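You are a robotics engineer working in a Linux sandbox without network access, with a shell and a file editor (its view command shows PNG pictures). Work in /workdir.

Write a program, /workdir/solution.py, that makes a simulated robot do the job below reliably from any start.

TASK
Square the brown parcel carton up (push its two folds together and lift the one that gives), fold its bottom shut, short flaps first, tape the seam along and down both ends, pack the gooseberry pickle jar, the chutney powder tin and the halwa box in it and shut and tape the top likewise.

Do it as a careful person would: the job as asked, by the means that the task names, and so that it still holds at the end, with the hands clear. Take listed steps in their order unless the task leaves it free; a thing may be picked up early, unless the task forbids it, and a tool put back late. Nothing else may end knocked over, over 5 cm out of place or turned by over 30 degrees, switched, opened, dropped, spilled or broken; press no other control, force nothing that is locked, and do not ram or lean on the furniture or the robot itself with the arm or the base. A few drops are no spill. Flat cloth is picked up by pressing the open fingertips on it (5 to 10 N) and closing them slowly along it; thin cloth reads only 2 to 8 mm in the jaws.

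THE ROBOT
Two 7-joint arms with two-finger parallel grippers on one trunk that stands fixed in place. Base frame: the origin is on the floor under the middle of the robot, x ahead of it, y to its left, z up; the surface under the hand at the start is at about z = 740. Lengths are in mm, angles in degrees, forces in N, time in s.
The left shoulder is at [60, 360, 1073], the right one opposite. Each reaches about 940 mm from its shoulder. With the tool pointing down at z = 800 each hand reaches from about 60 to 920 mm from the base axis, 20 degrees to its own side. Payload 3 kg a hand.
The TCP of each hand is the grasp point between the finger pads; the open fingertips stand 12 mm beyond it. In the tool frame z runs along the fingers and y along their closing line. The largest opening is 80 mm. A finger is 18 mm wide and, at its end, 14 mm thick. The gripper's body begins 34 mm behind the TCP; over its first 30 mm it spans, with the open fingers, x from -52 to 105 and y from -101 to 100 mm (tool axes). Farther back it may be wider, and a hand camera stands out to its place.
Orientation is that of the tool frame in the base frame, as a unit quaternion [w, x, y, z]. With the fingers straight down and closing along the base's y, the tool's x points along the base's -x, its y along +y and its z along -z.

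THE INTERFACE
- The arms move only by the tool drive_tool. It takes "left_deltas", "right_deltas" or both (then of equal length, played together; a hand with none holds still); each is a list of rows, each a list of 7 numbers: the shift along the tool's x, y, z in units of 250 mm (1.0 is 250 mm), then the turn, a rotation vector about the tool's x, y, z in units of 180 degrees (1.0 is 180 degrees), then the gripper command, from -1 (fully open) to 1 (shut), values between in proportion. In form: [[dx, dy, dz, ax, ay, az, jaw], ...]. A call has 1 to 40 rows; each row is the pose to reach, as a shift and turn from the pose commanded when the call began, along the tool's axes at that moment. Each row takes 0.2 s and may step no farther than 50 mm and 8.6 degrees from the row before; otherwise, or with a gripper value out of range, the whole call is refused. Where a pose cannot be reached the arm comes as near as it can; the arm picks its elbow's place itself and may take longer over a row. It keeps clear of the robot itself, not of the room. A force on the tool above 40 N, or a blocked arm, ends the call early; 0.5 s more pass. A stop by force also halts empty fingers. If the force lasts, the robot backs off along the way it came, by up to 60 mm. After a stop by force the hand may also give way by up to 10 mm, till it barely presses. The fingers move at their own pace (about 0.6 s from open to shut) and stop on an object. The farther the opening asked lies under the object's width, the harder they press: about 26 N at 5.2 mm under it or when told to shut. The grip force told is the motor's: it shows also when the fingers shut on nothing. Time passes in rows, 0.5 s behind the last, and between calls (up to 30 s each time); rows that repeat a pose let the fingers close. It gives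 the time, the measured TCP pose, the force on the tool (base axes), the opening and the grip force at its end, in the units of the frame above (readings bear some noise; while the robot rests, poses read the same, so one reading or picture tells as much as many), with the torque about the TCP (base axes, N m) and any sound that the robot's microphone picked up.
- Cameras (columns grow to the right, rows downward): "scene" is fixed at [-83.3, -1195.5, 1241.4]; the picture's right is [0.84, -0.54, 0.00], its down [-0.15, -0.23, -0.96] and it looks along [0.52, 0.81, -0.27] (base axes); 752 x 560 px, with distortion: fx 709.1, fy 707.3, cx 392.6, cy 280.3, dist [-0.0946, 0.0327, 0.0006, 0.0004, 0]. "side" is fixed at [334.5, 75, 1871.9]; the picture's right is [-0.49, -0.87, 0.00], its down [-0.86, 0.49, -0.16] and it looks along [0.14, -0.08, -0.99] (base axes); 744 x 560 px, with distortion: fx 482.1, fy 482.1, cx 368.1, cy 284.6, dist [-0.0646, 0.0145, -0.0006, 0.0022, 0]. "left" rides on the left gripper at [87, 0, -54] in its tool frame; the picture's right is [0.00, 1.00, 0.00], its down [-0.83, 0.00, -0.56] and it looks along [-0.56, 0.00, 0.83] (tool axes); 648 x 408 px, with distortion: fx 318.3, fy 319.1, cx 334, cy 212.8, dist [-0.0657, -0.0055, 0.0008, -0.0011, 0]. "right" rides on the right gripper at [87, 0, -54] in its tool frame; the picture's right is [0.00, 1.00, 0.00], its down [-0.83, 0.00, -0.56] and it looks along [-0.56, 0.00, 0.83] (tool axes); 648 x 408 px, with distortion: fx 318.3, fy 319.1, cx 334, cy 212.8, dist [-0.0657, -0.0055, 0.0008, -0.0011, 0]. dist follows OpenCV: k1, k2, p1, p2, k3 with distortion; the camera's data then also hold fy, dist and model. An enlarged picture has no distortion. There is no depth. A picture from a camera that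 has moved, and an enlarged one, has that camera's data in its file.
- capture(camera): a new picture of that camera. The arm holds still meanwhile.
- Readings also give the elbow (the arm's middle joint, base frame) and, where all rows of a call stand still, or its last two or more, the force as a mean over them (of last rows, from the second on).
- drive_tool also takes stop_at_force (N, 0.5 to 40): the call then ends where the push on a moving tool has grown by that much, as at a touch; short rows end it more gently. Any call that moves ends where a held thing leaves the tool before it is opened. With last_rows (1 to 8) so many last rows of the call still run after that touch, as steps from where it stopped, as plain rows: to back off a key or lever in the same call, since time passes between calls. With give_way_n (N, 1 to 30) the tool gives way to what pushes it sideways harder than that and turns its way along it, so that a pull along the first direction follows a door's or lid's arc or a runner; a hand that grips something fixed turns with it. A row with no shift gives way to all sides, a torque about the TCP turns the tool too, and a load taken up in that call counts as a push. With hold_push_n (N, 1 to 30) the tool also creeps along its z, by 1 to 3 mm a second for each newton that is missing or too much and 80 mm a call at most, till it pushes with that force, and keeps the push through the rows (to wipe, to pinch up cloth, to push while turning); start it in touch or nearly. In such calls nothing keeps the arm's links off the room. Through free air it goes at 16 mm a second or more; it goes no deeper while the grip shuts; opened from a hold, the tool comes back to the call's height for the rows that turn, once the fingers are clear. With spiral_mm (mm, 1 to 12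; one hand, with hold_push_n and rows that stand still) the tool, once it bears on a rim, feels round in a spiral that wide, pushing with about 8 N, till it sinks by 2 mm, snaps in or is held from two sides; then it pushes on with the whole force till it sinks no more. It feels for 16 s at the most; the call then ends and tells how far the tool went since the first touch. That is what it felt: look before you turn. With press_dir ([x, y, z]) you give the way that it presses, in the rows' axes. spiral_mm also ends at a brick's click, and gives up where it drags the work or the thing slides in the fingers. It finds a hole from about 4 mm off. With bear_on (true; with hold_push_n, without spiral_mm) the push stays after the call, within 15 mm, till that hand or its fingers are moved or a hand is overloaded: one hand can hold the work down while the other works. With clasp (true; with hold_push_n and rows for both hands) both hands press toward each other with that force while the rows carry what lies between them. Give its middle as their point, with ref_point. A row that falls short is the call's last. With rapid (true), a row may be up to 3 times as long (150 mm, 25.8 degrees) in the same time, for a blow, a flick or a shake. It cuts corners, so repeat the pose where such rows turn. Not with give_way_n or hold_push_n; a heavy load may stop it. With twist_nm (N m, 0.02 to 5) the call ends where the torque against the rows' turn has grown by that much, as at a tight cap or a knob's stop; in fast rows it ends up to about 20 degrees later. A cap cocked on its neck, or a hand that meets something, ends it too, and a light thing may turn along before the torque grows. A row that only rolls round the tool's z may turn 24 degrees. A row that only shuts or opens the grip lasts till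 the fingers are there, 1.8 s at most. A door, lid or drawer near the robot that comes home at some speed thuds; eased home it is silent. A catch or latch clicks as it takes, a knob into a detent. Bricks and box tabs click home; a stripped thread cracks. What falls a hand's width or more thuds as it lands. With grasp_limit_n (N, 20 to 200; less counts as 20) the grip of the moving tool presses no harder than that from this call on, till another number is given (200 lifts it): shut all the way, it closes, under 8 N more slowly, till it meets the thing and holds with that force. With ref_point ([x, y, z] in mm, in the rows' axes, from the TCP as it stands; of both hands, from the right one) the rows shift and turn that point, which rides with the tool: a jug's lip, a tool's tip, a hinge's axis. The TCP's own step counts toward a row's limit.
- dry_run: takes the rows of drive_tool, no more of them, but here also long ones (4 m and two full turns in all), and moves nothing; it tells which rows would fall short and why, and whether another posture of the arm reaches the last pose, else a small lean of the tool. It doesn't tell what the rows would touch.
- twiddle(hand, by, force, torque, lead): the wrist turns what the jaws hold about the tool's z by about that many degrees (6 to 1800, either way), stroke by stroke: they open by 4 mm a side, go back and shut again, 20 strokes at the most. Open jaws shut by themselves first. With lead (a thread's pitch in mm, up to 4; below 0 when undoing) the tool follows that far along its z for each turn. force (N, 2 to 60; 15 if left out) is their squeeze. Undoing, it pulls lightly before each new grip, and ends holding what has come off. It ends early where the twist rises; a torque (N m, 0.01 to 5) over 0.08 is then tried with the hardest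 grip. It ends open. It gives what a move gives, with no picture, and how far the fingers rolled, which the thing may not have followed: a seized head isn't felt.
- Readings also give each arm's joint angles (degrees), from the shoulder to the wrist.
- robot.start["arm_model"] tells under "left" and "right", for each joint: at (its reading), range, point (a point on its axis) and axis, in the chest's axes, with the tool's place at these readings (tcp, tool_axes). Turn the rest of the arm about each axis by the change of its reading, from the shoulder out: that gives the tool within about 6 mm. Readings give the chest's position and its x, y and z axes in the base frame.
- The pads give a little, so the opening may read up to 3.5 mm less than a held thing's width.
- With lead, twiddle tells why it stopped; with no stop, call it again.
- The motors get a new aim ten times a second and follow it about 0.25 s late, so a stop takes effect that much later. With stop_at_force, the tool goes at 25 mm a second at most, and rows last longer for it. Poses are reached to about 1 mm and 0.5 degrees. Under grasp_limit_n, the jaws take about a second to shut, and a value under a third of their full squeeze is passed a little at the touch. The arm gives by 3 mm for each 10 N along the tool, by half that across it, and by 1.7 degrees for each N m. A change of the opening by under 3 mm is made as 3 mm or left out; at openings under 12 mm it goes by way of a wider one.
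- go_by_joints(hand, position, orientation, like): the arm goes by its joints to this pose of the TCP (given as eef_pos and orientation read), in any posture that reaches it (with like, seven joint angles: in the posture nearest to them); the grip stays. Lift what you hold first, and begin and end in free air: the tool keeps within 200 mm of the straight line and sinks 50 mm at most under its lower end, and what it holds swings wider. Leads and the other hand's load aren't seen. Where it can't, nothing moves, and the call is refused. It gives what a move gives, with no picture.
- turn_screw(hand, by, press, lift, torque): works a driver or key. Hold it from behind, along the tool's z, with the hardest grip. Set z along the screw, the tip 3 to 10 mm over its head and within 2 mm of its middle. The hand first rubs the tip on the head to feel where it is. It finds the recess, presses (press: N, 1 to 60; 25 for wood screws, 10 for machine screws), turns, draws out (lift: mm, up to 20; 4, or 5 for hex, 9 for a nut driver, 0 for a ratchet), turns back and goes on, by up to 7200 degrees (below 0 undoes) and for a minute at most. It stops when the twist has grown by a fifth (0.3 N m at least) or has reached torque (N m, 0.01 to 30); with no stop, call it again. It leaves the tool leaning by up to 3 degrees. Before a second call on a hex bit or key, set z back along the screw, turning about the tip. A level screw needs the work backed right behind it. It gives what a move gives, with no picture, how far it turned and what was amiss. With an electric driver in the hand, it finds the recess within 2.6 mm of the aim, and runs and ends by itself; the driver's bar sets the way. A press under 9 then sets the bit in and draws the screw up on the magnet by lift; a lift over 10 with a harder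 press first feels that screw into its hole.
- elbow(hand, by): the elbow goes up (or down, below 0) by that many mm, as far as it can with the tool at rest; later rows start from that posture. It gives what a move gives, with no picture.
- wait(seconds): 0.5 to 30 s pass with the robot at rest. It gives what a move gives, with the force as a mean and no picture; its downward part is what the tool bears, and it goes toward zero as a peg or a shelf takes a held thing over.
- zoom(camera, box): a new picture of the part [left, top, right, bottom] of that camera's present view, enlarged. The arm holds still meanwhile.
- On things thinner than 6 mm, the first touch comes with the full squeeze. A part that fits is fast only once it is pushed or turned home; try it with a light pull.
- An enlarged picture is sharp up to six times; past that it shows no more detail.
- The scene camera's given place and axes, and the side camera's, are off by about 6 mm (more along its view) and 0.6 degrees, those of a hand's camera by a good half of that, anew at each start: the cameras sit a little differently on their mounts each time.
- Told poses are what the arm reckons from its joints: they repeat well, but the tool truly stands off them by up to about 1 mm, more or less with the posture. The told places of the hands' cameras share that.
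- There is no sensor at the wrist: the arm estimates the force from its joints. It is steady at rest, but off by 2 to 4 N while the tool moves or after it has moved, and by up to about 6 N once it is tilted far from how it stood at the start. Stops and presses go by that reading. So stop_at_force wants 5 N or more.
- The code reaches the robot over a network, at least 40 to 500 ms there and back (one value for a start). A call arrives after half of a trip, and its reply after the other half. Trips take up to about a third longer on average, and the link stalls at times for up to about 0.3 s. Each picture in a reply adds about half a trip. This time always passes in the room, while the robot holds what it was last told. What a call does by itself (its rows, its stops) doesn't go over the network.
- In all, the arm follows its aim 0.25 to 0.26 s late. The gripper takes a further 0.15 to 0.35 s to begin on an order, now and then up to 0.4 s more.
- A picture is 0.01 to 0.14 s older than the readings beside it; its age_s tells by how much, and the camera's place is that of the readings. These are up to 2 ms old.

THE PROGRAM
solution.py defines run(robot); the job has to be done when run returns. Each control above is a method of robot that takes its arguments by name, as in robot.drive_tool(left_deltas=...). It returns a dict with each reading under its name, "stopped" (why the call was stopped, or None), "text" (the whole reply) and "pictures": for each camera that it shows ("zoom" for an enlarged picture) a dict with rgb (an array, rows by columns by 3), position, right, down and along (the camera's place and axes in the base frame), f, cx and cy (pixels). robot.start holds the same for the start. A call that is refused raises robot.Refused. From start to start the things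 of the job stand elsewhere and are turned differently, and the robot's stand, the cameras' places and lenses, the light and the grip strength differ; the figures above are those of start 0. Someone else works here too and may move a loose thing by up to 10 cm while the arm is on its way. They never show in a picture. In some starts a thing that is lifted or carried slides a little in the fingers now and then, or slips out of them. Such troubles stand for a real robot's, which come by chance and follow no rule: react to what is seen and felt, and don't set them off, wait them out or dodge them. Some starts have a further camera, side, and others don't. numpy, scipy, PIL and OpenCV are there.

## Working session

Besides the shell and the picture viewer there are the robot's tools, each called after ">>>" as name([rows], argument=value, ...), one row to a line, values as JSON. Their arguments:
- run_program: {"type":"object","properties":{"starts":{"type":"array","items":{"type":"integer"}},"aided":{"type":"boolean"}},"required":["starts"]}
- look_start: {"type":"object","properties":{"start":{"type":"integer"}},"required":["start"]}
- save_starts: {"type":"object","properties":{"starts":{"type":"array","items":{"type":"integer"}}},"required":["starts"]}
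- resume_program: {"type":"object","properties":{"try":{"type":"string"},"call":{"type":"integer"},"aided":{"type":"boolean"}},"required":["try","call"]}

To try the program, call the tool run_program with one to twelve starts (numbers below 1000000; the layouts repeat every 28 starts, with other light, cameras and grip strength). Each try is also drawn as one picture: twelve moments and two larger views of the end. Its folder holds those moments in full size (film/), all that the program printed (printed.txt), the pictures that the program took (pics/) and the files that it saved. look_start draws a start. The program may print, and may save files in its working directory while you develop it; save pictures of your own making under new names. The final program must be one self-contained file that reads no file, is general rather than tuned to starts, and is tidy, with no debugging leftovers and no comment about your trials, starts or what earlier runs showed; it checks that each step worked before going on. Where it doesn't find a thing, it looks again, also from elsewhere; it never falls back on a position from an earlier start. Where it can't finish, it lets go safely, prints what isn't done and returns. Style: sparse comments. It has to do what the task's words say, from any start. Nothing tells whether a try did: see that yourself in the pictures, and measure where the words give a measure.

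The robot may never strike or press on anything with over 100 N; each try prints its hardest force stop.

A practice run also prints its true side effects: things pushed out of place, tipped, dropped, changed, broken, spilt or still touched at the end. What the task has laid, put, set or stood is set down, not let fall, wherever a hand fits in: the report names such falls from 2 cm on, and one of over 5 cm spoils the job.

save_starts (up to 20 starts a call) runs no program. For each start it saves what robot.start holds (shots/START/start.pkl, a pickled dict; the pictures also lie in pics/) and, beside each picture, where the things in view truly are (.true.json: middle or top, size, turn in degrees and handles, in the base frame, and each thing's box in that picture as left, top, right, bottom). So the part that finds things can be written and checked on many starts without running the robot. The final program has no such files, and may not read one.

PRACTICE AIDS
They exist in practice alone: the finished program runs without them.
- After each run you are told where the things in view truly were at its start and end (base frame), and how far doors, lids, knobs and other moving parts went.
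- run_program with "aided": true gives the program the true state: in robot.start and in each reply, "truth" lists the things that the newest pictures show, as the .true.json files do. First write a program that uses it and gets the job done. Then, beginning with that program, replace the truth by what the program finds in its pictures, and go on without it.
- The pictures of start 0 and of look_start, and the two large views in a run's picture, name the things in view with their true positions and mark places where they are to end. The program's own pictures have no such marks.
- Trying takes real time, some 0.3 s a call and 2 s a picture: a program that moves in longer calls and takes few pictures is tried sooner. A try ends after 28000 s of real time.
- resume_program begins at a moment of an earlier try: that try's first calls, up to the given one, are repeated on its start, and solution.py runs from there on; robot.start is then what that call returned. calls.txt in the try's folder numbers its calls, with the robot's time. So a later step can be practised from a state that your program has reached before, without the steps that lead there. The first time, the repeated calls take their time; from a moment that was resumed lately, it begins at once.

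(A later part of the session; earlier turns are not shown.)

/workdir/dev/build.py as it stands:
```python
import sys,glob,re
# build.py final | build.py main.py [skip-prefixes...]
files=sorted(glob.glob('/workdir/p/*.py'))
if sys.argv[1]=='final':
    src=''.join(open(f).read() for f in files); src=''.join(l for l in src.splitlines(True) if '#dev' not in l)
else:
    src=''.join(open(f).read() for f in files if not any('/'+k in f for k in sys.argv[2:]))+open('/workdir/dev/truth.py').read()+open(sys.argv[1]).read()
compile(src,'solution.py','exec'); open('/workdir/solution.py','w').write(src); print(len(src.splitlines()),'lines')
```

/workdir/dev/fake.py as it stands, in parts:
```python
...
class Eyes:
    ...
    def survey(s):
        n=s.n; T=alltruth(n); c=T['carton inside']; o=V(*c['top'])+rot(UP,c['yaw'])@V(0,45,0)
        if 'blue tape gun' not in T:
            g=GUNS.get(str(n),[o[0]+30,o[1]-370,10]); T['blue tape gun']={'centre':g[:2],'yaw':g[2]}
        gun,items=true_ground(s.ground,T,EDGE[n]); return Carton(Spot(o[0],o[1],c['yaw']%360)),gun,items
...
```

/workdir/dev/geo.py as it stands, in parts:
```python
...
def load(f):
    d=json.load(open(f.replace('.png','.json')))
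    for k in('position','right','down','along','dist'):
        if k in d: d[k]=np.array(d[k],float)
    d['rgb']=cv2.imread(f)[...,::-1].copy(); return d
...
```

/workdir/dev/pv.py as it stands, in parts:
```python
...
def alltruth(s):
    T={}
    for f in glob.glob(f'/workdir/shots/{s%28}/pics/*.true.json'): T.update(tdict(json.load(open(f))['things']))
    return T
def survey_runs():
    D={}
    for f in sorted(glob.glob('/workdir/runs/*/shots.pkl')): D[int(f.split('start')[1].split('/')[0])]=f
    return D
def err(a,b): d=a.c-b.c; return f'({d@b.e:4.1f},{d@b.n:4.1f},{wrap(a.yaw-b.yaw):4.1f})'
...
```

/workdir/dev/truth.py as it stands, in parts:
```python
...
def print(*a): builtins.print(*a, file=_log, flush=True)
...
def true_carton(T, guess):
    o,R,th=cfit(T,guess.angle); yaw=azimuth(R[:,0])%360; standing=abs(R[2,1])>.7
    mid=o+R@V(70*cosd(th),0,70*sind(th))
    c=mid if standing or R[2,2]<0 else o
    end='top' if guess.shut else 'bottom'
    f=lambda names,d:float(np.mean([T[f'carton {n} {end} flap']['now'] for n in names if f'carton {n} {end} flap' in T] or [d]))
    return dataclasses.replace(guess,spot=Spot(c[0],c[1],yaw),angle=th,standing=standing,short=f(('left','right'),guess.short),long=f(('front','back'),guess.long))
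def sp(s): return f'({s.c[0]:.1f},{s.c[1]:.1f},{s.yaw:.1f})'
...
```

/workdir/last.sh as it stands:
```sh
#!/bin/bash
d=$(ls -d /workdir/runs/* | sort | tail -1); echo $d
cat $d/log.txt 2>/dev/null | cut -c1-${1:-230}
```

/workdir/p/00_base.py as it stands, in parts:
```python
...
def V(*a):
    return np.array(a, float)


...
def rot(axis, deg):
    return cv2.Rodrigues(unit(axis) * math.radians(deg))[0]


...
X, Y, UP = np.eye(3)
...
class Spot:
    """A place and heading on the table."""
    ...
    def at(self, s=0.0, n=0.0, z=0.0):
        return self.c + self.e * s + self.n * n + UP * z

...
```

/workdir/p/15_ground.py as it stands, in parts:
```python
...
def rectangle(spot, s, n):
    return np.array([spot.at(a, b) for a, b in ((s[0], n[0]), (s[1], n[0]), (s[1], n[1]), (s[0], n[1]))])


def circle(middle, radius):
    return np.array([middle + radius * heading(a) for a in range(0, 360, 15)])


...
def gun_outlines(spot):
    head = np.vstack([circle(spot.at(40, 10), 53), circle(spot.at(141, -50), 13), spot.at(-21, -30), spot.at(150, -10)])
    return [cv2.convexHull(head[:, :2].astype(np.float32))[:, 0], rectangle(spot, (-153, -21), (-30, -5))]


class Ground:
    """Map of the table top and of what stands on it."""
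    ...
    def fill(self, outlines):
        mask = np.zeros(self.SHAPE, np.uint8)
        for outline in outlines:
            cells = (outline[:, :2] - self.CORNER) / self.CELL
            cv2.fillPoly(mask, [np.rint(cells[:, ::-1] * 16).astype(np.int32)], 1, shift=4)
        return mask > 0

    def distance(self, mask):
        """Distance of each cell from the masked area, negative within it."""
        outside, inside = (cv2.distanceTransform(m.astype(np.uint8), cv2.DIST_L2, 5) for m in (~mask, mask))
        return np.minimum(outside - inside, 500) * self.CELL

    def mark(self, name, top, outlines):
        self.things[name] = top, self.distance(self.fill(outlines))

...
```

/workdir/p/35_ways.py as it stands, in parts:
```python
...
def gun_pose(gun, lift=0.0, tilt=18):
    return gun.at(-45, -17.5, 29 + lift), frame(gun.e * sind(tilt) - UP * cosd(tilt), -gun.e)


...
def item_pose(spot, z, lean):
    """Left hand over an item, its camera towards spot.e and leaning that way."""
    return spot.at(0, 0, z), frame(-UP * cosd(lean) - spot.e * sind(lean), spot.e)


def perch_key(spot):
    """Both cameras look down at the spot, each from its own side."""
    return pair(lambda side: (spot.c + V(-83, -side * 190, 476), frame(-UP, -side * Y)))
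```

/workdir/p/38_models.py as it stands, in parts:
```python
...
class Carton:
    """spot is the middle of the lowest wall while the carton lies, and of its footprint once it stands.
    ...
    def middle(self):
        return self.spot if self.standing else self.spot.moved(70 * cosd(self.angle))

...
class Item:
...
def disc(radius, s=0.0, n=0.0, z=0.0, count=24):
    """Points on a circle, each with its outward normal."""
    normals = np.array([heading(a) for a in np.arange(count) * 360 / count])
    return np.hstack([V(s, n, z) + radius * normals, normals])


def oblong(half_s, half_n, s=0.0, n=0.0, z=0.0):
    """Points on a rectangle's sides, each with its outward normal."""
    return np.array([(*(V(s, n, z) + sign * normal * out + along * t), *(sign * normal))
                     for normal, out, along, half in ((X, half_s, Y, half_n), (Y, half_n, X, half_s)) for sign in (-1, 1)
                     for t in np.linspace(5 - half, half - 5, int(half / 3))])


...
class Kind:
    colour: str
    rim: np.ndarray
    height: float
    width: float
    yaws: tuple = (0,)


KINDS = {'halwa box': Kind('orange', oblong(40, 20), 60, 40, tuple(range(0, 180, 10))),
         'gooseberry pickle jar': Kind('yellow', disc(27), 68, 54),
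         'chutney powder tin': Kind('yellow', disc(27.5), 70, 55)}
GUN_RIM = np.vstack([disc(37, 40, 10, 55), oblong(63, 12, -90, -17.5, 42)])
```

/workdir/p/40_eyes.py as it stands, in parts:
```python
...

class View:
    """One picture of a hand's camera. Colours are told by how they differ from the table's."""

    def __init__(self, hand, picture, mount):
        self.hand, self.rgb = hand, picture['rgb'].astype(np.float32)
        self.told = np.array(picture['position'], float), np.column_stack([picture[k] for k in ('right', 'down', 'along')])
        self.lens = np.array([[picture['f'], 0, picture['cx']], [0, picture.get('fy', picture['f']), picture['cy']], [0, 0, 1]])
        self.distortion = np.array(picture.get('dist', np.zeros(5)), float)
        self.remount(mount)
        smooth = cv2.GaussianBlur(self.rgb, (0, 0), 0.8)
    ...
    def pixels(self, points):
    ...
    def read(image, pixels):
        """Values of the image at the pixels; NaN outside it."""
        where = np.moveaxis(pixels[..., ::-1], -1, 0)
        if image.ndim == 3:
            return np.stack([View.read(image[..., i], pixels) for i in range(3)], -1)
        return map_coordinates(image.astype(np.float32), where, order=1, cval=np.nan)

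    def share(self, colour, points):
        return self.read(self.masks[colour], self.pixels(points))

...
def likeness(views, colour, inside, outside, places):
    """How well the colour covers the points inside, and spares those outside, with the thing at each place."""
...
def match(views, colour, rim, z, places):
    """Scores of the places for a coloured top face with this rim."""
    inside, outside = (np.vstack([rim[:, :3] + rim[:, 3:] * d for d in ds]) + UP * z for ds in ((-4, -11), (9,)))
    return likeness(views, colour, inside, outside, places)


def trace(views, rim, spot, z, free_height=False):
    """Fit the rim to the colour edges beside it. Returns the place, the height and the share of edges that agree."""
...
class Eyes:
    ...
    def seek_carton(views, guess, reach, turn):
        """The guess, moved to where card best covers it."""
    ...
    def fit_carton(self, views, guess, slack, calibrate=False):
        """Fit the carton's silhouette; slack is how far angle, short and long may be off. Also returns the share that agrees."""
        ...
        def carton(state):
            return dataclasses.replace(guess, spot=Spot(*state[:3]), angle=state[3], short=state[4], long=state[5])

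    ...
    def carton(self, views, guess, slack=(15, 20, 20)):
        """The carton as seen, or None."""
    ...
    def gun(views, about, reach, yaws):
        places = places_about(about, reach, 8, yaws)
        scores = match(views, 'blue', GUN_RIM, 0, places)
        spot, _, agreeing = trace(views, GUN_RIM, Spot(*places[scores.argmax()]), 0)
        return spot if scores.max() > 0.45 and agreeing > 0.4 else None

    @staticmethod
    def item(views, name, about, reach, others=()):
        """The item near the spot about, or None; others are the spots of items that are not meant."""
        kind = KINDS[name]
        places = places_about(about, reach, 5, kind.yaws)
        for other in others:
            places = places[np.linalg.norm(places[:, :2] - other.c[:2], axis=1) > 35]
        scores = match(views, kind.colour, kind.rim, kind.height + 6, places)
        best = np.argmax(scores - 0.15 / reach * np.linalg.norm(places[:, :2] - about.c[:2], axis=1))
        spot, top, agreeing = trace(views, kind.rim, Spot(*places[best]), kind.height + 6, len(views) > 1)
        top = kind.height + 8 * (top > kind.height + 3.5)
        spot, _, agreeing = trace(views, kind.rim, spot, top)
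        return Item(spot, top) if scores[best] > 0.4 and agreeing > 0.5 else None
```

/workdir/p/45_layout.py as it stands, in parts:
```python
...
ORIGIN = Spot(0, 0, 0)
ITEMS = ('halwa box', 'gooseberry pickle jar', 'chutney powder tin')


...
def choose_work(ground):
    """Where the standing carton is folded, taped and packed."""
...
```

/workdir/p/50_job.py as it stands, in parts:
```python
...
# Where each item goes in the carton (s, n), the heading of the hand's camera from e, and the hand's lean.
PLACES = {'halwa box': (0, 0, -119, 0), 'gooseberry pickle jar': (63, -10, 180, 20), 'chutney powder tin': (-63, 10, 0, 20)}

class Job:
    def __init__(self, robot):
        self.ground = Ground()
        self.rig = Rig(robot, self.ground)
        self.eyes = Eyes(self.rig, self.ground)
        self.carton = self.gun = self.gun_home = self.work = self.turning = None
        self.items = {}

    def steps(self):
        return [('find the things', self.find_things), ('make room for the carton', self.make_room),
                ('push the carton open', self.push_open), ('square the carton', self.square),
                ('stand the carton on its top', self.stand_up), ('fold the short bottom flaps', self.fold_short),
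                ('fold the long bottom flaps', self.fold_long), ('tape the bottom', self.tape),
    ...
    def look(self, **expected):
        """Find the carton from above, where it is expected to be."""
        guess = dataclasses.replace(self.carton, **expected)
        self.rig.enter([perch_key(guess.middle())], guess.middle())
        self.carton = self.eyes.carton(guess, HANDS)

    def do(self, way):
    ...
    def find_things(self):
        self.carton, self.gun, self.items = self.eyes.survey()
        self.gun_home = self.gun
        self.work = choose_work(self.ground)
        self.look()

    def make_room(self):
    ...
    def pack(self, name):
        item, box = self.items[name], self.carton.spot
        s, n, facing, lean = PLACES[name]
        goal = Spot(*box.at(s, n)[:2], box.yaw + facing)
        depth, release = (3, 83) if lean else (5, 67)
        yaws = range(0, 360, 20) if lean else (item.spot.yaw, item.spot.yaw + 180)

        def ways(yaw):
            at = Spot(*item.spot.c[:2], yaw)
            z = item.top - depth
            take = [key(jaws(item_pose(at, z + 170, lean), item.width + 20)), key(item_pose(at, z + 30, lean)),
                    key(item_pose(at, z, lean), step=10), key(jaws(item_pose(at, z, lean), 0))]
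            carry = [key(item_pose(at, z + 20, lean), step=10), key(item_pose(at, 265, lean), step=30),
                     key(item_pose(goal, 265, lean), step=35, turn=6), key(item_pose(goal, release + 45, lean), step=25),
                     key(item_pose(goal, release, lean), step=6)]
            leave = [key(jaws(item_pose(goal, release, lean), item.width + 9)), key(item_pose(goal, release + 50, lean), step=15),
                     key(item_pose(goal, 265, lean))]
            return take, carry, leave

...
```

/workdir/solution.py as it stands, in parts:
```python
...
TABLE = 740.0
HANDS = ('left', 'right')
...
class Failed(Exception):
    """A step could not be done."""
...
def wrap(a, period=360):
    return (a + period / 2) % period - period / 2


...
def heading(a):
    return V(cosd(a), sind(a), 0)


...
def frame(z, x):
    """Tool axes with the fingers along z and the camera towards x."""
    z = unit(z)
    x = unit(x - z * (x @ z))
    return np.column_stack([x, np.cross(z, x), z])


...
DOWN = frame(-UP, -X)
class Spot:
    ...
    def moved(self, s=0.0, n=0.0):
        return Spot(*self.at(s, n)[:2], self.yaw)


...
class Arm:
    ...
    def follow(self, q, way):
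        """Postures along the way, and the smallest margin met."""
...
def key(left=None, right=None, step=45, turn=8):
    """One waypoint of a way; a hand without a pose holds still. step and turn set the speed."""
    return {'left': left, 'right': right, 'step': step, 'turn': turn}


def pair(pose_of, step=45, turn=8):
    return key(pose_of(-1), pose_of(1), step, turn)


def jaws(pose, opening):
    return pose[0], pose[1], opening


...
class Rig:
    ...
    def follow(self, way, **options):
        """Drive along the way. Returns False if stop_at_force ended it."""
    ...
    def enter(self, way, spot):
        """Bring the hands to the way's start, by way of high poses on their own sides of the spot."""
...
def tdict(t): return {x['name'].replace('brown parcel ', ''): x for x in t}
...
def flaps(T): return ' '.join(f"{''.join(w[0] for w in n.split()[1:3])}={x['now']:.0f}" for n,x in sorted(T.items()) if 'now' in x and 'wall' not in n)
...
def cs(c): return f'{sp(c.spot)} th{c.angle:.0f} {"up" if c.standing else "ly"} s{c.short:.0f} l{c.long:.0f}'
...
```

View /workdir/view/a.png

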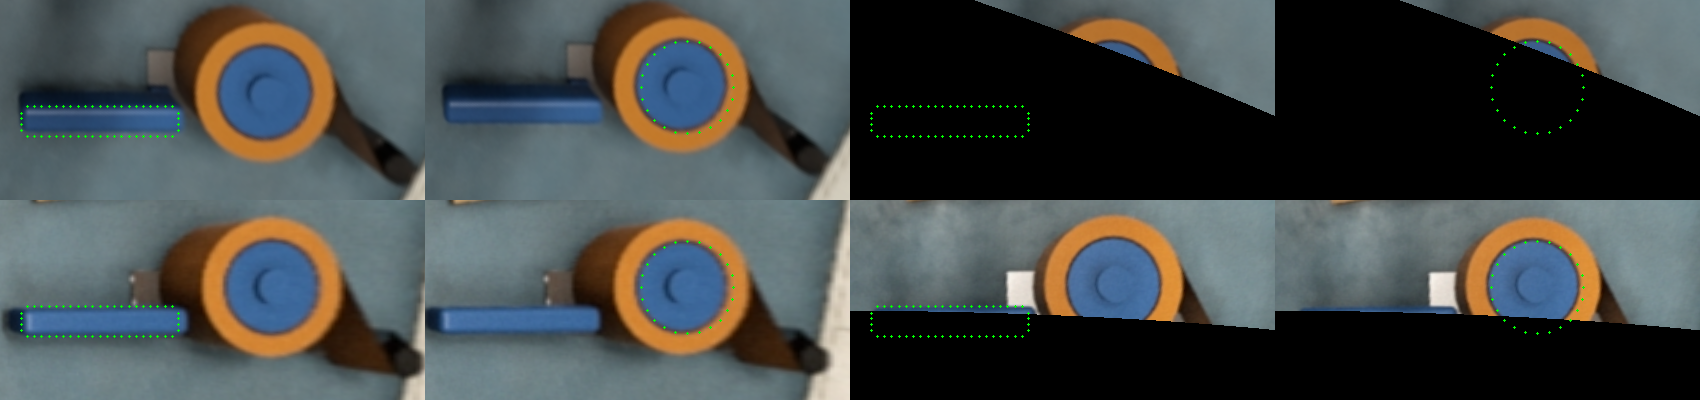

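```bash
cd /workdir; export OMP_NUM_THREADS=1; python3 - <<'EOF'
import re
p='p/38_models.py'; s=open(p).read()
s=s.replace("GUN_RIM = np.vstack([disc(37, 40, 10, 55), oblong(63, 12, -90, -17.5, 42)])",
"GUN_RIM = np.vstack([disc(37.5, 36.5, 11.3, 54), oblong(63, 11.5, -90, -17.2, 43)])\nGUN_ROLL = disc(45, 36.5, 11.3, 54)[:, :3]")
open(p,'w').write(s)
p='p/15_ground.py'; s=open(p).read()
s=s.replace("circle(spot.at(40, 10), 53)","circle(spot.at(36.5, 11), 53)")
open(p,'w').write(s)
p='p/40_eyes.py'; s=open(p).read()
s=s.replace("""        scores = match(views, 'blue', GUN_RIM, 0, places)
        spot, _, agreeing = trace(views, GUN_RIM, Spot(*places[scores.argmax()]), 0)
        return spot if scores.max() > 0.45 and agreeing > 0.4 else None
""","""        inside = GUN_RIM[:, :3] - 7 * GUN_RIM[:, 3:]
        scores = likeness(views, 'blue', inside, inside[:0], places) * likeness(views, 'card', GUN_ROLL, inside[:0], places)
        spot, _, agreeing = trace(views, GUN_RIM, Spot(*places[scores.argmax()]), 0)
        print('gun', scores.max(), agreeing)  #dev
        return spot if scores.max() > 0.35 and agreeing > 0.4 else None
""")
s=s.rstrip('\n')+'''

    def map_table(self, views, carton, gun, items):
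        """Enter the table's edges and whatever else stands on it in the map."""
        ground, points = self.ground, self.ground.points()
        free = np.any([view.share('table', points) > 0.9 for view in views], 0)
        free = cv2.morphologyEx(free.astype(np.uint8), cv2.MORPH_OPEN, np.ones((4, 4), np.uint8))
        flat = ground.fill([rectangle(carton.spot, (-112, 252), (-133, 133))])
        labels = cv2.connectedComponents(free | flat)[1]
        free = free & (labels == labels[flat][0])
        table = ground.fill([cv2.convexHull(points[(free | flat) > 0][:, :2].astype(np.float32))[:, 0]])
        ground.table = ground.distance(ground.fill([cv2.convexHull(points[free > 0][:, :2].astype(np.float32))[:, 0]]))
        ground.mark('gun', 58, gun_outlines(gun))
        for name, item in items.items():
            ground.mark(name, item.top, [KINDS[name].outline(item.spot)])
        rest = table & (free == 0) & ~flat & (ground.things['gun'][1] > 25)
        rest = cv2.morphologyEx(rest.astype(np.uint8), cv2.MORPH_OPEN, np.ones((4, 4), np.uint8)) > 0
        under = np.min([ground.things[name][1] for name in items], 0) < 70
        tall = cv2.morphologyEx((rest & ~under).astype(np.uint8), cv2.MORPH_OPEN, np.ones((9, 9), np.uint8)) > 0
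        ground.things['low'] = 8, ground.distance(rest)
        ground.things['tall'] = 130, ground.distance(tall)
        ground.things['high'] = 270, ground.distance(tall) + 70
'''
open(p,'w').write(s)
p='p/38_models.py'; s=open(p).read()
s=s.replace("""    yaws: tuple = (0,)

""","""    yaws: tuple = (0,)

    def outline(self, spot):
        return cv2.convexHull((self.rim[:, :3] @ rot(UP, spot.yaw).T + spot.c)[:, :2].astype(np.float32))[:, 0]

""",1)
open(p,'w').write(s)
EOF
cat >> dev/pv.py <<'EOF'
def ground_image(ground,extra=()):
    im=np.zeros(ground.SHAPE+(3,),np.uint8); im[ground.table<0]=(150,110,70)
    for k,(top,f) in sorted(ground.things.items(),key=lambda kv:kv[1][0]): im[f<0]={'low':(200,200,200),'tall':(0,200,200),'high':(0,0,220),'gun':(255,0,0)}.get(k,(0,140,255))
    for o,c in extra: cv2.polylines(im,[np.rint((o[:,:2]-ground.CORNER)[:,::-1]/4).astype(np.int32)],True,c)
    return im[::-1,::-1].copy()
EOF
cat > dev/v1.py <<'EOF'
exec(open('/workdir/dev/pv.py').read())
def one(a):
    n,f=a; sh=pickle.load(open(f,'rb')); T=alltruth(n)
    for x in sh: T.update(x['truth'])
    tc=true_carton(T,Carton(ORIGIN)); E=Eyes(None,Ground()); t=time.time()
    W={tag:[View(x['hand'],x['pic'],np.zeros(6)) for x in sh if x['tag']==tag] for tag in('survey','near','perch')}
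    g=E.seek_carton(W['survey'],Carton(Spot(550,-120,280)),260,80); o=f'{n:2d} seek{err(g.spot,tc.spot)}'
    al=sum(W.values(),[]); c,q=E.fit_carton(al,g,(.3,.1,.1),True); o+=f' cal{err(c.spot,tc.spot)}{q:.2f}'
    gun=E.gun(al,Spot(580,-480,0),200,range(-40,61,8)); x=T.get('blue tape gun'); o+=' gun '+('None' if not gun else err(gun,Spot(*x['centre'][:2],x['yaw'])) if x else sp(gun))
    items={}
    for name in KINDS:
        it=E.item(al,name,Spot(600,160,0),280,[i.spot for i in items.values()]); items[name]=it
        x=min((T[k] for k in KINDS),key=lambda x:np.linalg.norm(V(*x['centre'][:2])-it.spot.c[:2])) if it else None
        o+=' None' if not it else f" {x['name'][:4]}{err(it.spot,Spot(*x['centre'][:2],x['yaw'] if 'halw' in name else 0))}{it.top:.0f}"
    E.map_table(al,c,gun,items)
    return o+f' t{time.time()-t:.0f}',ground_image(E.ground,[(rectangle(c.spot,(-100,240),(-121,121)),(0,255,0))])
if __name__=='__main__':
    with Pool(2) as p: R=p.map(one,sorted(survey_runs().items()))
    for o,_ in R: print(o)
    cv2.imwrite('view/a.png',np.hstack([i for _,i in R]))
EOF
python3 dev/v1.py
```

```text
gun 0.5525531789095546 0.9444444444444444
gun 0.5538764933631269 0.8013698630136986
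gun 0.6428464841097593 0.8425925925925926
gun 0.6898654785543356 0.9154929577464789
 6 seek( 2.0,-1.1,-0.2) cal(-0.4,-1.1,-0.2)0.96 gun (-2.5, 5.6,-6.9) halw( 0.4, 0.2, 0.4)68 goos(-3.3,-2.0, 0.2)76 chut(-1.8,-1.6, 0.2)78 t4
 9 seek( 2.5, 1.4,-0.3) cal( 0.2,-1.0,-0.1)0.95 gun (593.3,-504.8,10.3) halw(-1.7, 1.5, 0.5)68 chut(-1.3,-1.6,-6.5)76 goos(-5.7,-5.4,-1.8)78 t4
11 seek(-0.1,-3.0, 1.1) cal(-0.5, 0.3,-0.1)0.96 gun ( 0.1, 1.1,-0.7) halw( 2.2,-1.0,179.4)68 goos(-2.1,-3.3, 1.4)76 chut(-3.1,-2.6,-0.0)78 t4
17 seek(-22.6,-20.6,19.7) cal(-1.8,-0.2,-0.1)0.98 gun (610.0,-552.2,3.5) halw( 0.5, 1.4,-0.3)68 chut(-0.5, 0.6, 0.1)76 goos(-5.7,-1.8,-1.0)78 t4
```

View /workdir/view/a.png

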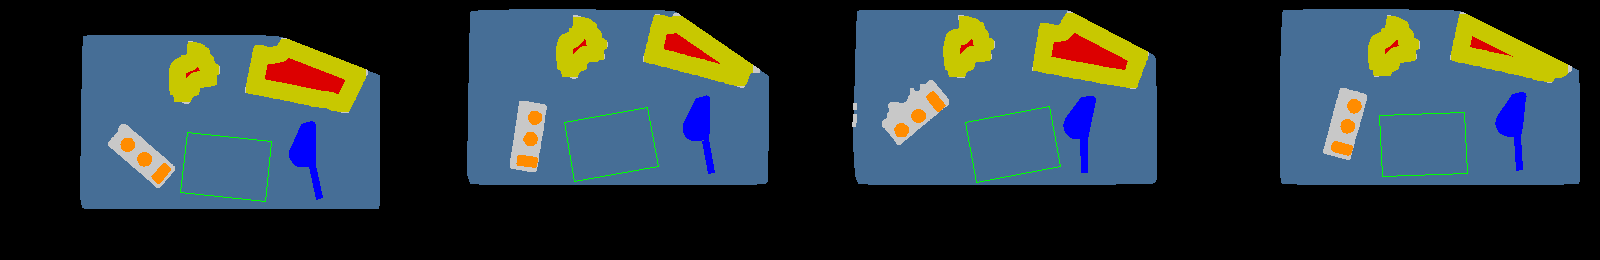

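```bash
cd /workdir; export OMP_NUM_THREADS=1; cat > dev/v2.py <<'EOF'
exec(open('/workdir/dev/pv.py').read())
sh=pickle.load(open(survey_runs()[11],'rb')); ims=[]
for x in sh[:6]:
    v=View(x['hand'],x['pic'],np.zeros(6)); im=v.rgb.astype(np.uint8)[...,::-1].copy(); im[v.masks['table']]//=np.array([3,1,3],np.uint8); ims.append(cv2.resize(im,None,fx=.7,fy=.7))
cv2.imwrite('view/a.png',np.vstack([np.hstack(ims[:3]),np.hstack(ims[3:])]))
T=alltruth(11)
for k in T:
    if 'carton' not in k or 'leaf' in k: print(k,T[k])
EOF
python3 dev/v2.py | cut -c1-220
```

```text
gooseberry pickle jar {'name': 'gooseberry pickle jar', 'centre': [619.0, 295.0, 782.0], 'size': [54.0, 54.0, 68.0], 'yaw': -140.0, 'tilt': 0, 'foot_top_z': [748.0, 816.0], 'box': [306, 136, 353, 200]}
chutney powder tin {'name': 'chutney powder tin', 'centre': [677.0, 226.0, 783.0], 'size': [55.0, 55.0, 70.0], 'yaw': -140.0, 'tilt': 0, 'foot_top_z': [748.0, 818.0], 'box': [251, 176, 300, 240]}
halwa box {'name': 'halwa box', 'centre': [734.0, 156.0, 778.0], 'size': [80.0, 40.0, 60.0], 'yaw': -140.0, 'tilt': 0, 'foot_top_z': [748.0, 808.0], 'box': [195, 203, 266, 275]}
food board {'name': 'food board', 'centre': [677.0, 226.0, 744.0], 'size': [110.0, 270.0, 8.0], 'yaw': -140.0, 'tilt': 0, 'foot_top_z': [740.0, 748.0], 'box': [192, 99, 382, 248]}
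```

View /workdir/view/a.png

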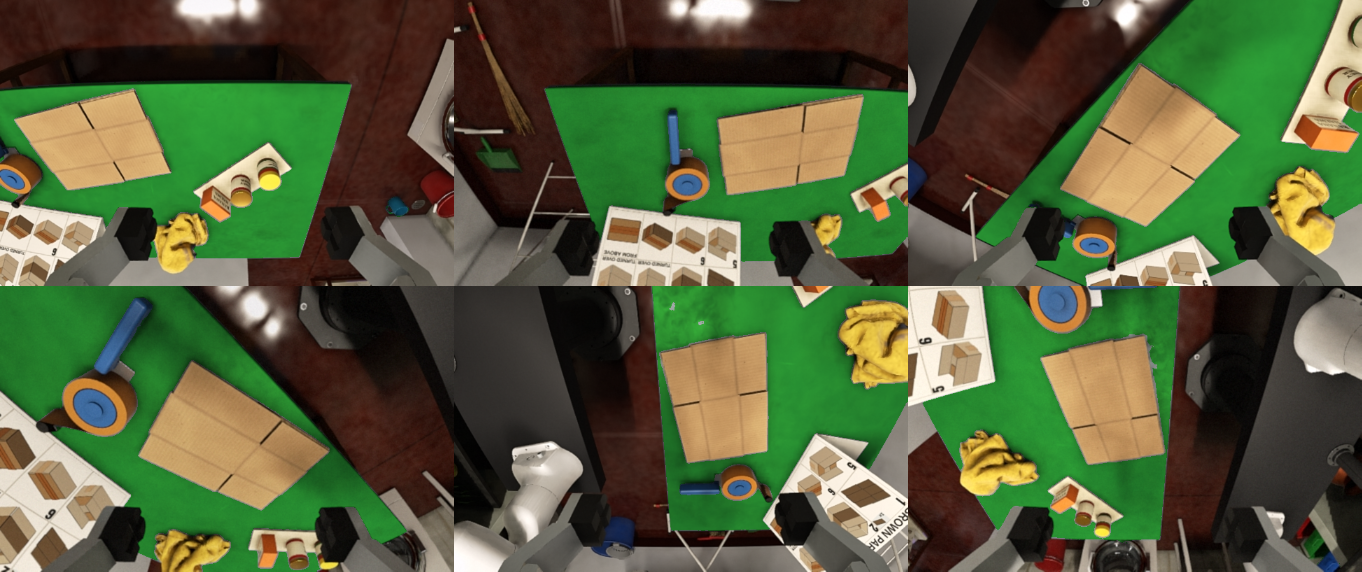

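```bash
cd /workdir; export OMP_NUM_THREADS=1; python3 - <<'EOF'
p='p/40_eyes.py'; s=open(p).read()
i=s.index("    def map_table(")
s=s[:i]+'''    def items(self, views):
        """All items that can be found. The jar's lid is the greener of the two."""
        found = {}
        for name in KINDS:
            item = self.item(views, name, Spot(600, 160, 0), 300, [other.spot for other in found.values()])
            if item:
                found[name] = item
        if JAR in found and TIN in found:
            def green(item):
                lid = disc(16)[:, :3] + item.spot.at(0, 0, item.top)
                return np.nanmedian([view.read(view.green, view.pixels(lid)) for view in views])

            found[TIN], found[JAR] = sorted((found[JAR], found[TIN]), key=green)
        return found

    def map_table(self, views, carton, gun, items):
        """Enter the table's edges and whatever else stands on it in the map."""
        ground, points = self.ground, self.ground.points()
        free = opened(np.any([view.share('table', points) > 0.9 for view in views], 0), 4)
        flat = ground.fill([rectangle(carton.spot, (-112, 252), (-133, 133))])
        labels = cv2.connectedComponents((free | flat).astype(np.uint8))[1]
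        free &= labels == labels[flat][0]
        ground.table = ground.distance(ground.fill([cv2.boxPoints(cv2.minAreaRect(points[free][:, :2].astype(np.float32)))]))
        ground.mark('gun', 58, gun_outlines(gun))
        for name, item in items.items():
            ground.mark(name, item.top, [KINDS[name].outline(item.spot)])
        rest = opened((ground.table < -12) & ~free & ~flat & (ground.things['gun'][1] > 25), 4)
        tall = opened(rest & (np.min([ground.things[name][1] for name in items], 0) > 70), 9)
        ground.things['low'] = 8, ground.distance(rest)
        ground.things['tall'] = 130, ground.distance(tall)
        ground.things['high'] = 270, np.maximum(ground.distance(tall), 70 - ground.distance(free))
'''
s=s.replace('''class View:
''','''def opened(mask, size):
    return cv2.morphologyEx(mask.astype(np.uint8), cv2.MORPH_OPEN, np.ones((size, size), np.uint8)) > 0


class View:
''')
s=s.replace("        return Item(spot, top) if scores","        print('item', name, scores[best], agreeing)  #dev\n        return Item(spot, top) if scores")
open(p,'w').write(s)
p='p/38_models.py'; s=open(p).read()
s=s.replace("""KINDS = {'halwa box': Kind('orange', oblong(40, 20), 60, 40, tuple(range(0, 180, 10))),
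         'gooseberry pickle jar': Kind('yellow', disc(27), 68, 54),
         'chutney powder tin': Kind('yellow', disc(27.5), 70, 55)}""","""ITEMS = HALWA, JAR, TIN = 'halwa box', 'gooseberry pickle jar', 'chutney powder tin'
KINDS = {HALWA: Kind('orange', oblong(40, 20), 60, 40, tuple(range(0, 180, 10))),
         JAR: Kind('yellow', disc(27), 68, 54), TIN: Kind('yellow', disc(27.5), 70, 55)}""")
open(p,'w').write(s)
p='p/45_layout.py'; s=open(p).read()
s=s.replace("ITEMS = ('halwa box', 'gooseberry pickle jar', 'chutney powder tin')\n","")
open(p,'w').write(s)

p='p/35_ways.py'; s=open(p).read()
s=s.replace('''def perch_key(spot):''','''def survey_key(x):
    """Both cameras look over the table."""
    return pair(lambda side: (V(x, -100 - side * 310, TABLE + 420), DOWN))


def near_key(spot):
    """Both cameras look at the spot slantwise."""
    return pair(lambda side: (spot.c + V(-150, -side * 150, 330), frame(-UP, heading(180 + side * 45))))


def perch_key(spot):''')
open(p,'w').write(s)

p='p/50_job.py'; s=open(p).read()
s=s.replace("PLACES = {'halwa box': (0, 0, -119, 0), 'gooseberry pickle jar': (63, -10, 180, 20), 'chutney powder tin': (-63, 10, 0, 20)}","PLACES = {HALWA: (0, 0, -119, 0), JAR: (63, -10, 180, 20), TIN: (-63, 10, 0, 20)}")
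s=s.replace("""        self.carton = self.eyes.carton(guess, HANDS)
""","""        self.carton = self.eyes.carton(self.eyes.take(), guess)
        if not self.carton:
            raise Failed('the carton is not to be seen')
""")
s=s.replace("""        self.carton, self.gun, self.items = self.eyes.survey()
        self.gun_home = self.gun
        self.work = choose_work(self.ground)
        self.look()
""","""        rig, eyes = self.rig, self.eyes
        for x in (330, 400, 270):
            rig.follow([survey_key(x)])
            views = eyes.take()
            guess = eyes.seek_carton(views, Carton(Spot(550, -120, 280)), 260, 88)
            for look in (near_key, perch_key):
                rig.follow([look(guess.middle())])
                views += eyes.take()
            self.carton, agreeing = eyes.fit_carton(views, guess, (0.3, 0.1, 0.1), calibrate=True)
            self.gun, self.items = eyes.gun(views, Spot(580, -480, 0), 240, range(-48, 73, 8)), eyes.items(views)
            if agreeing > 0.85 and self.gun and len(self.items) == len(ITEMS):
                break
        else:
            raise Failed('the carton, the tape gun or an item is not to be seen')
        eyes.map_table(views, self.carton, self.gun, self.items)
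        self.gun_home, self.work = self.gun, choose_work(self.ground)
""")
s=s.replace("""        gun = self.gun
        above = key(right=jaws(gun_pose(gun, 330), 60))
        take = [above, key(right=gun_pose(gun, 40, 15)), key(right=gun_pose(gun, 0, 15), step=12), key(right=jaws(gun_pose(gun, 0, 15), 0))]
        lift = [key(right=gun_pose(gun, 50), step=10), key(right=gun_pose(gun, 330), step=25)]
        self.rig.enter(take + lift + [key(right=k['right']) for k in further if k['right']], self.carton.spot)
        self.rig.follow(take + lift)
""","""        def ways(gun):
            return ([key(right=jaws(gun_pose(gun.moved(-45), 220, 0), 60))], [key(right=gun_pose(gun, 55, 15))],
                    [key(right=gun_pose(gun, 0, 15), step=12), key(right=jaws(gun_pose(gun, 0, 15), 0))],
                    [key(right=gun_pose(gun, 50), step=10), key(right=gun_pose(gun, 330), step=25)])

        self.rig.enter(sum(ways(self.gun), []) + [key(right=k['right']) for k in further if k['right']], self.carton.spot)
        self.gun = self.eyes.gun(self.eyes.take(['right']), self.gun, 24, self.gun.yaw + np.arange(-12, 13, 4))
        _, near, grip, lift = ways(self.gun)
        self.rig.follow(near)
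        self.eyes.gun(self.eyes.take(['right']), self.gun, 24, self.gun.yaw + np.arange(-12, 13, 4))
        self.rig.follow(grip + lift)
""")
s=s.replace("item.width","KINDS[name].width")
s=s.replace("""        item, box = self.items[name], self.carton.spot
""","""        item, box, views = self.items[name], self.carton.spot, []
        for aside in (-35, 35):
            above = [key(jaws(item_pose(Spot(*item.spot.c[:2] + V(-10, aside), 180), item.top + 130, 0), 80))]
            self.rig.follow(above) if views else self.rig.enter(above, box)
            views += self.eyes.take(['left'])
        item = self.eyes.item(views, name, item.spot, 20)
""")
open(p,'w').write(s)
EOF
cat > dev/m_full.py <<'EOF'

def freeze(o):
    if isinstance(o,dict): return {k:freeze(v) for k,v in o.items() if k!='pictures'}
    if isinstance(o,(list,tuple)): return type(o)(freeze(v) for v in o)
    if type(o).__name__ in ('Spot','Carton','Item','Arm','Ground'): return {'__c':type(o).__name__,'d':freeze(o.__dict__)}
    return o
def thaw(o):
    if isinstance(o,dict) and '__c' in o: x=object.__new__(globals()[o['__c']]); x.__dict__.update(thaw(o['d'])); return x
    if isinstance(o,dict): return {k:thaw(v) for k,v in o.items()}
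    if isinstance(o,(list,tuple)): return type(o)(thaw(v) for v in o)
    return o
class Proxy:
    def __init__(s,robot,n): s.r,s.n,s.start,s.Refused,s.T,s.t,s.shots=robot,n,robot.start,robot.Refused,{},0,[]; s.fresh={}
    def __getattr__(s,name):
        def f(**k):
            s.n+=1
            try: r=getattr(s.r,name)(**k)
            except s.Refused as e: print(f'   #{s.n} REFUSED {name}: {e}'); raise
            s.t=r.get('t',s.t)
            if name=='capture':
                t=tdict(r.get('truth') or []); s.T.update(t); s.fresh.update(t)
                s.shots.append(dict(n=s.n,hand=k['camera'],pic=r['pictures'][k['camera']],truth=t))
            elif name!='wait':
                s.fresh={}
                heard=' '.join(l for l in r['text'].split('\n') if l.startswith('heard'))
                if r['stopped'] or heard or VERBOSE or name=='go_by_joints':
                    rows=len(k.get('left_deltas') or k.get('right_deltas') or [])
                    print(f"   #{s.n} t{s.t:.0f} {name[:5]} {k.get('hand','')} {rows} L{V(*r['left_ft_force'])} {r['left_grip_width']:.0f} R{V(*r['right_ft_force'])} {r['right_grip_width']:.0f} {heard} {r['stopped'] or ''}")
            return r
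        return f
def derr(a,b): d=a.c-b.c; return f'({d@b.e:.1f},{d@b.n:.1f},{wrap(a.yaw-b.yaw):.1f})'
def spy(job,px):
    eyes=job.eyes; fit,gun,item=eyes.fit_carton,eyes.gun,eyes.item
    def fit2(views,guess,*a,**k):
        c,q=fit(views,guess,*a,**k); o=f'  #{px.n} fit {cs(c)} q{q:.2f} from{derr(guess.spot,c.spot)}'
        try: t=true_carton(px.fresh,guess); o+=f' err{derr(c.spot,t.spot)} true th{t.angle:.0f} {"up" if t.standing else "ly"} {flaps(px.fresh)}'
        except Exception as e: pass
        px.shots[-1].setdefault('fits',[]).append(freeze((guess,c,q,len(views),dict(eyes.mounts)))); print(o); return c,q
    def gun2(*a,**k):
        g=gun(*a,**k); x=px.fresh.get('blue tape gun')
        print(f'  #{px.n} gun',g and sp(g),x and g and derr(g,Spot(*x['centre'][:2],x['yaw']))); return g
    def item2(views,name,*a,**k):
        i=item(views,name,*a,**k); x=px.fresh.get(name)
        print(f'  #{px.n} {name[:5]}',i and (sp(i.spot),i.top),x and i and (derr(i.spot,Spot(*x['centre'][:2],x['yaw'])),x['foot_top_z'][1]-740)); return i
    eyes.fit_carton,eyes.gun,eyes.item=fit2,gun2,item2
def run(robot):
    first=0; px=Proxy(robot,0); t0=time.time()
    if RESUME:
        st=pickle.load(open(RESUME,'rb')); first=st['step']; px.n=st['n']; px.start=dict(st['start'],**{k:v for k,v in robot.start.items() if k not in('arm_model',)})
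    job=Job(px)
    if RESUME:
        d=thaw(st['job']); job.ground.__dict__.update(d.pop('ground').__dict__); job.__dict__.update(d); job.rig.__dict__.update(thaw(st['rig'])); job.eyes.mounts=st['mounts']
    spy(job,px)
    try:
        for i,(name,step) in enumerate(job.steps()):
            if i<first: continue
            pickle.dump(dict(step=i,n=px.n,start=freeze(px.start),mounts=job.eyes.mounts,job=freeze({k:v for k,v in job.__dict__.items() if k not in('rig','eyes')}),
                             rig=freeze({k:getattr(job.rig,k) for k in('aim','load')})),open(f'state{i}.pkl','wb'))
            if i>LAST: break
            print(f'== {i} {name} #{px.n} t{px.t:.0f} real{time.time()-t0:.0f}'); step()
            if i==0: print('  work',sp(job.work))
    except Exception as e: print(traceback.format_exc()[-700:])
    print(f'== end #{px.n} t{px.t:.0f} real{time.time()-t0:.0f}')
    pickle.dump(px.shots,open('shots2.pkl','wb'))
EOF
cat > dev/mk.sh <<'EOF'
#!/bin/bash
# mk.sh last [verbose] [run-folder step]
cd /workdir; python3 dev/build.py dev/m_full.py
R=None; [ -n "$3" ] && R="'/workdir/runs/$3/state$4.pkl'" && python3 -c "import pickle;print('call',pickle.load(open($R,'rb'))['n'])"
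echo "LAST,VERBOSE,RESUME=$1,${2:-0},$R" >> solution.py
EOF
chmod +x dev/mk.sh; dev/mk.sh 6 1; python3 -c "import solution"
```

```text
1428 lines
```

>>> run_program(starts=[21], aided=true)

```text
start 21: the program ran to its end; ended at 160 s after 52 calls; force stops 1, the hardest at 44 N; side effects: parcel left bottom is still touched; parcel back bottom is still touched; parcel right bottom is still touched; picture: runs/060_start21/film.png
truly, at the start (base frame, mm): brown parcel carton middle [490.0, -10.0, 742.0], turned -90.0 degrees; gooseberry pickle jar middle [606.0, 249.0, 782.0], turned 59.0 degrees; brown parcel carton inside top [445.0, -10.0, 813.0], turned -90.0 degrees; chutney powder tin middle [529.0, 295.0, 783.0], turned 59.0 degrees; halwa box middle [452.0, 341.0, 778.0], turned 59.0 degrees; brown parcel carton back wall middle [490.0, -150.0, 751.0], turned to 178.0 degrees (shut 90.0, open 0.0); brown parcel carton left wall middle [490.0, 20.0, 748.0], turned to 2.0 degrees (shut 90.0, open 0.0); brown parcel carton back bottom flap middle [404.0, -150.0, 751.0], turned to 0.0 degrees (shut 90.0, open 0.0); brown parcel carton right wall middle [490.0, -180.0, 744.0], turned to 2.0 degrees (shut 90.0, open 0.0); brown parcel carton front bottom flap middle [404.0, -10.0, 742.0], turned to 0.0 degrees (shut 90.0, open 0.0); brown parcel carton back top flap middle [576.0, -150.0, 751.0], turned to 0.0 degrees (shut 90.0, open 0.0); brown parcel carton left bottom flap middle [408.0, 20.0, 748.0], turned to 0.0 degrees (shut 90.0, open 0.0); brown parcel carton front top flap middle [576.0, -10.0, 742.0], turned to 0.0 degrees (shut 90.0, open 0.0); brown parcel carton right bottom flap middle [408.0, -180.0, 744.0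], turned to -0.0 degrees (shut 90.0, open 0.0); brown parcel carton left top flap middle [572.0, 20.0, 748.0], turned to 0.0 degrees (shut 90.0, open 0.0); food board middle [529.0, 295.0, 744.0], turned 59.0 degrees
truly, at the end (base frame, mm): brown parcel carton middle [400.0, -97.0, 861.0], turned -97.0 degrees; gooseberry pickle jar middle [606.0, 249.0, 782.0], turned 59.0 degrees; brown parcel carton inside top [471.0, -107.0, 906.0], turned -97.0 degrees; chutney powder tin middle [529.0, 295.0, 783.0], turned 59.0 degrees; halwa box middle [452.0, 341.0, 778.0], turned 59.0 degrees; brown parcel carton back bottom flap middle [507.0, -118.0, 916.0], turned to 82.4 degrees (shut 90.0, open 0.0); brown parcel carton front bottom flap middle [399.0, -97.0, 948.0], turned to -1.4 degrees (shut 90.0, open 0.0); brown parcel carton right bottom flap middle [464.0, -176.0, 902.0], turned to 99.9 degrees (shut 90.0, open 0.0); brown parcel carton back wall middle [541.0, -122.0, 861.0], turned to 92.8 degrees (shut 90.0, open 0.0); brown parcel carton left bottom flap middle [478.0, -44.0, 904.0], turned to 96.2 degrees (shut 90.0, open 0.0); brown parcel carton right wall middle [458.0, -211.0, 861.0], turned to 87.2 degrees (shut 90.0, open 0.0); brown parcel carton left wall middle [484.0, -9.0, 861.0], turned to 87.2 degrees (shut 90.0, open 0.0); brown parcel carton front top flap middle [399.0, -97.0, 775.0], turned to -0.9 degrees (shut 90.0, open 0.0); brown parcel carton back top flap middle [536.0, -122.0, 775.0], turned to 8.7 degrees (shut 90.0, open 0.0); brown parcel carton right top flap middle [457.0, -211.0, 779.0], turned to -0.0 degrees (shut 90.0, open 0.0); brown parcel carton left top flap middle [484.0, -9.0, 779.0], turned to -0.2 degrees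 (shut 90.0, open 0.0)
truly, parts that move: brown parcel carton back wall turns from 90 (shut) to 0 (open) degrees: 178 at the start, 86.3 to 178 on the way, 92.8 at the end; brown parcel carton left wall turns from 90 (shut) to 0 (open) degrees: 2 at the start, 2 to 93.7 on the way, 87.2 at the end; brown parcel carton back bottom flap turns from 90 (shut) to 0 (open) degrees: 0 at the start, -2.8 to 82.4 on the way, 82.4 at the end; brown parcel carton right wall turns from 90 (shut) to 0 (open) degrees: 2 at the start, 2 to 93.7 on the way, 87.2 at the end; brown parcel carton front bottom flap turns from 90 (shut) to 0 (open) degrees: 0 at the start, -2.7 to 0 on the way, -1.4 at the end; brown parcel carton back top flap turns from 90 (shut) to 0 (open) degrees: 0 at the start, 0 to 8.7 on the way, 8.7 at the end; brown parcel carton left bottom flap turns from 90 (shut) to 0 (open) degrees: 0 at the start, 0 to 111.5 on the way, 96.2 at the end; brown parcel carton front top flap turns from 90 (shut) to 0 (open) degrees: 0 at the start, -0.9 to 1.4 on the way, -0.9 at the end
```

```bash
cd /workdir; ./last.sh
```

```text
/workdir/runs/060_start21
== 0 find the things #0 t0 real0
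   #1 t3 drive  9 L[-0.3 -0.7 -0.2] 80 R[ 0.7  1.6 -1.2] 80  
   #5 t7 drive  6 L[ 0.4 -0.6  0.5] 80 R[-0.6 -1.3 -1.1] 80  
   #9 t11 drive  6 L[ 1.4 -0.8 -2.2] 80 R[ 0.9  1.3 -0.7] 80  
  #12 fit (490.7,-9.9,269.8) th2 ly s0 l0 q0.98 from(4.1,-0.7,2.2)
gun 0.6356688439846039 0.8540540540540541
  #12 gun (520.1,-380.0,8.4) None
item halwa box 0.5843195120493571 0.9076923076923077
  #12 halwa ('(452.2,340.0,59.0)', np.int64(68)) ('(-0.7,-0.7,-0.0)', 68.0)
item gooseberry pickle jar 0.8565240204334259 0.8490566037735849
  #12 goose ('(605.1,246.9,0.1)', np.int64(76)) ('(-2.3,-0.3,-58.9)', 76.0)
item chutney powder tin 0.6246829479932785 0.9767441860465116
  #12 chutn ('(528.3,293.1,-0.6)', np.int64(78)) ('(-2.0,-0.4,-59.6)', 78.0)
  work (470.0,-120.0,262.0)
== 1 make room for the carton #12 t12 real21
== 2 push the carton open #12 t12 real27
   #13 t30 go_by right 0 L[0.8 0.5 2.3] 80 R[ 0.7  0.5 -1.1] 80  
   #14 t36 drive  28 L[ 0.6 -1.3  0.7] 50 R[-0.3  0.9 -0.7] 50  
   #15 t45 drive  40 L[0.8 5.2 0.2] 50 R[ 0.5 -1.4  2.9] 50  
   #16 t51 drive  28 L[-0.7  0.5 -1.5] 50 R[-1.6  0.8 -0.6] 50  
   #17 t56 go_by right 0 L[-0.8  0.5 -0.5] 50 R[ 1.3  0.2 -2.9] 50  
   #18 t62 drive  24 L[ 0.6 -0.7 -0.3] 50 R[-0.6  0.5 -0.9] 50  
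  #21 fit (489.4,-72.3,269.7) th35 ly s1 l3 q0.98 from(-2.4,1.1,0.0) err(0.7,-0.5,-0.1) true th34 ly bb=0 bt=0 lb=0 rb=-0
== 3 square the carton #21 t63 real96
   #22 t71 drive  28 L[ 0.4 -1.   1.9] 50 R[-1.4  0.2  0.8] 40  
   #23 t79 drive  40 L[1.3 2.  1.4] 50 R[ 0.5 -2.6  5.5] 42  
   #24 t88 drive  38 L[1.5 1.2 0.5] 50 R[ 0.   1.8 -1. ] 40  
   #25 t93 drive  24 L[-0.2  0.1 -2.7] 50 R[ 0.4  2.3 -2.8] 40  
  #28 fit (489.7,-149.3,269.7) th64 ly s0 l-1 q0.95 from(-2.1,-0.6,0.0) err(0.9,1.1,-0.1) true th64 ly bb=0 bt=0 lb=0 lt=0 rb=-0
== 4 stand the carton on its top #28 t94 real141
   #29 t98 go_by left 0 L[ 1.8 -1.9 -0.3] 50 R[ 0.4  2.2 -1.7] 40  
   #30 t99 drive  6 L[0.  0.8 1.3] 80 R[-0.1  1.7 -1.2] 40  
   #31 t110 drive  40 L[-1.4  0.7 -0.3] 40 R[ 0.8  0.6 -0.1] 40  
   #32 t111 drive  2 L[ 0.6  1.4 -0.3] 40 R[ 0.8  1.3 -0.2] 40  
   #33 t113 drive  8 L[-0.3 -0.3  0.9] 40 R[ 0.2  1.5 -0.7] 40  
  #36 fit (470.0,-120.4,261.9) th65 up s-0 l-1 q0.95 from(-0.4,-0.1,0.1) err(-1.0,1.1,-0.2) true th65 up bb=0 fb=0 lb=0 rb=-0
== 5 fold the short bottom flaps #36 t114 real170
   #37 t119 go_by right 0 L[ 0.1 -0.9 -0.7] 40 R[-1.2  1.5  0.1] 40  
   #38 t125 drive  24 L[0.3 1.8 1. ] 0 R[-0.7  0.9  1.2] 0  
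   #39 t127 drive  10 L[ 0.   8.5 12.2] 0 R[-2.7 -6.4  8.6] 0  
   #40 t129 drive  6 L[1.7 5.6 5.8] 0 R[-1.4 -2.4  2.8] 0  stopped in row 4 (right hand): the force on the tool changed by as much as was asked; the commanded pose now lies on the row's line, as far along as the tool got
   #41 t130 drive  4 L[1.9 2.7 7.3] 0 R[-1.7 -0.6  6.8] 0  
   #42 t132 drive  6 L[-0.4  1.2  9.7] 0 R[-0.1  3.6  8.7] 0  
   #43 t134 drive  9 L[-0.9  0.7 -0.6] 0 R[-1.   0.  -2.9] 0  
   #44 t139 go_by right 0 L[-1.1  2.4  1.1] 0 R[-1.4  1.5 -1.1] 0  
   #45 t144 drive  23 L[ 0.7 -0.9 -1.2] 0 R[-1.8  1.3 -0.9] 0  
  #48 fit (467.9,-120.1,261.9) th86 up s55 l-2 q0.95 from(-0.1,2.1,-0.1) err(-1.1,1.3,-0.1) true th86 up bb=-1 fb=-1 lb=56 rb=60
== 6 fold the long bottom flaps #48 t145 real205
   #49 t150 go_by left 0 L[-1.1 -0.3 -1.2] 0 R[-0.5  0.6 -0.9] 0  
   #50 t153 go_by right 0 L[-0.1 -0.7 -1.3] 0 R[ 0.1  1.3 -1.6] 0  
   #51 t155 drive  6 L[1.5 1.3 0.9] 79 R[ 0.6  2.3 -1.5] 30  
   #52 t160 drive  40 L[-5.2  1.5  4.8] 79 R[1.9 0.3 6.9] 30  stopped in row 26 (right hand): the force on the tool passed its limit at 44 N (the readings are from after the stop); the commanded pose is now the measured one
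do
    self.rig.follow(way[1:])
    ~~~~~~~~~~~~~~~^^^^^^^^^
  File "solution.py", line 339, in follow
    return all(self.drive({h: own[i:i + 40] for h, own in rows.items()}, options) for i in range(0, total, 40))
  File "solution.py", line 339, in <genexpr>
    return all(self.drive({h: own[i:i + 40] for h, own in rows.items()}, options) for i in range(0, total, 40))
               ~~~~~~~~~~^^^^^^^^^^^^^^^^^^^^^^^^^^^^^^^^^^^^^^^^^^^^^^^^^^^^^^^^
  File "solution.py", line 357, in drive
    raise Blocked(why)
<run_path>.Blocked: stopped in row 26 (right hand): the force on the tool passed its limit at 44 N (the readings are from after the stop); the commanded pose is now the measured one

== end #52 t160 real224
```

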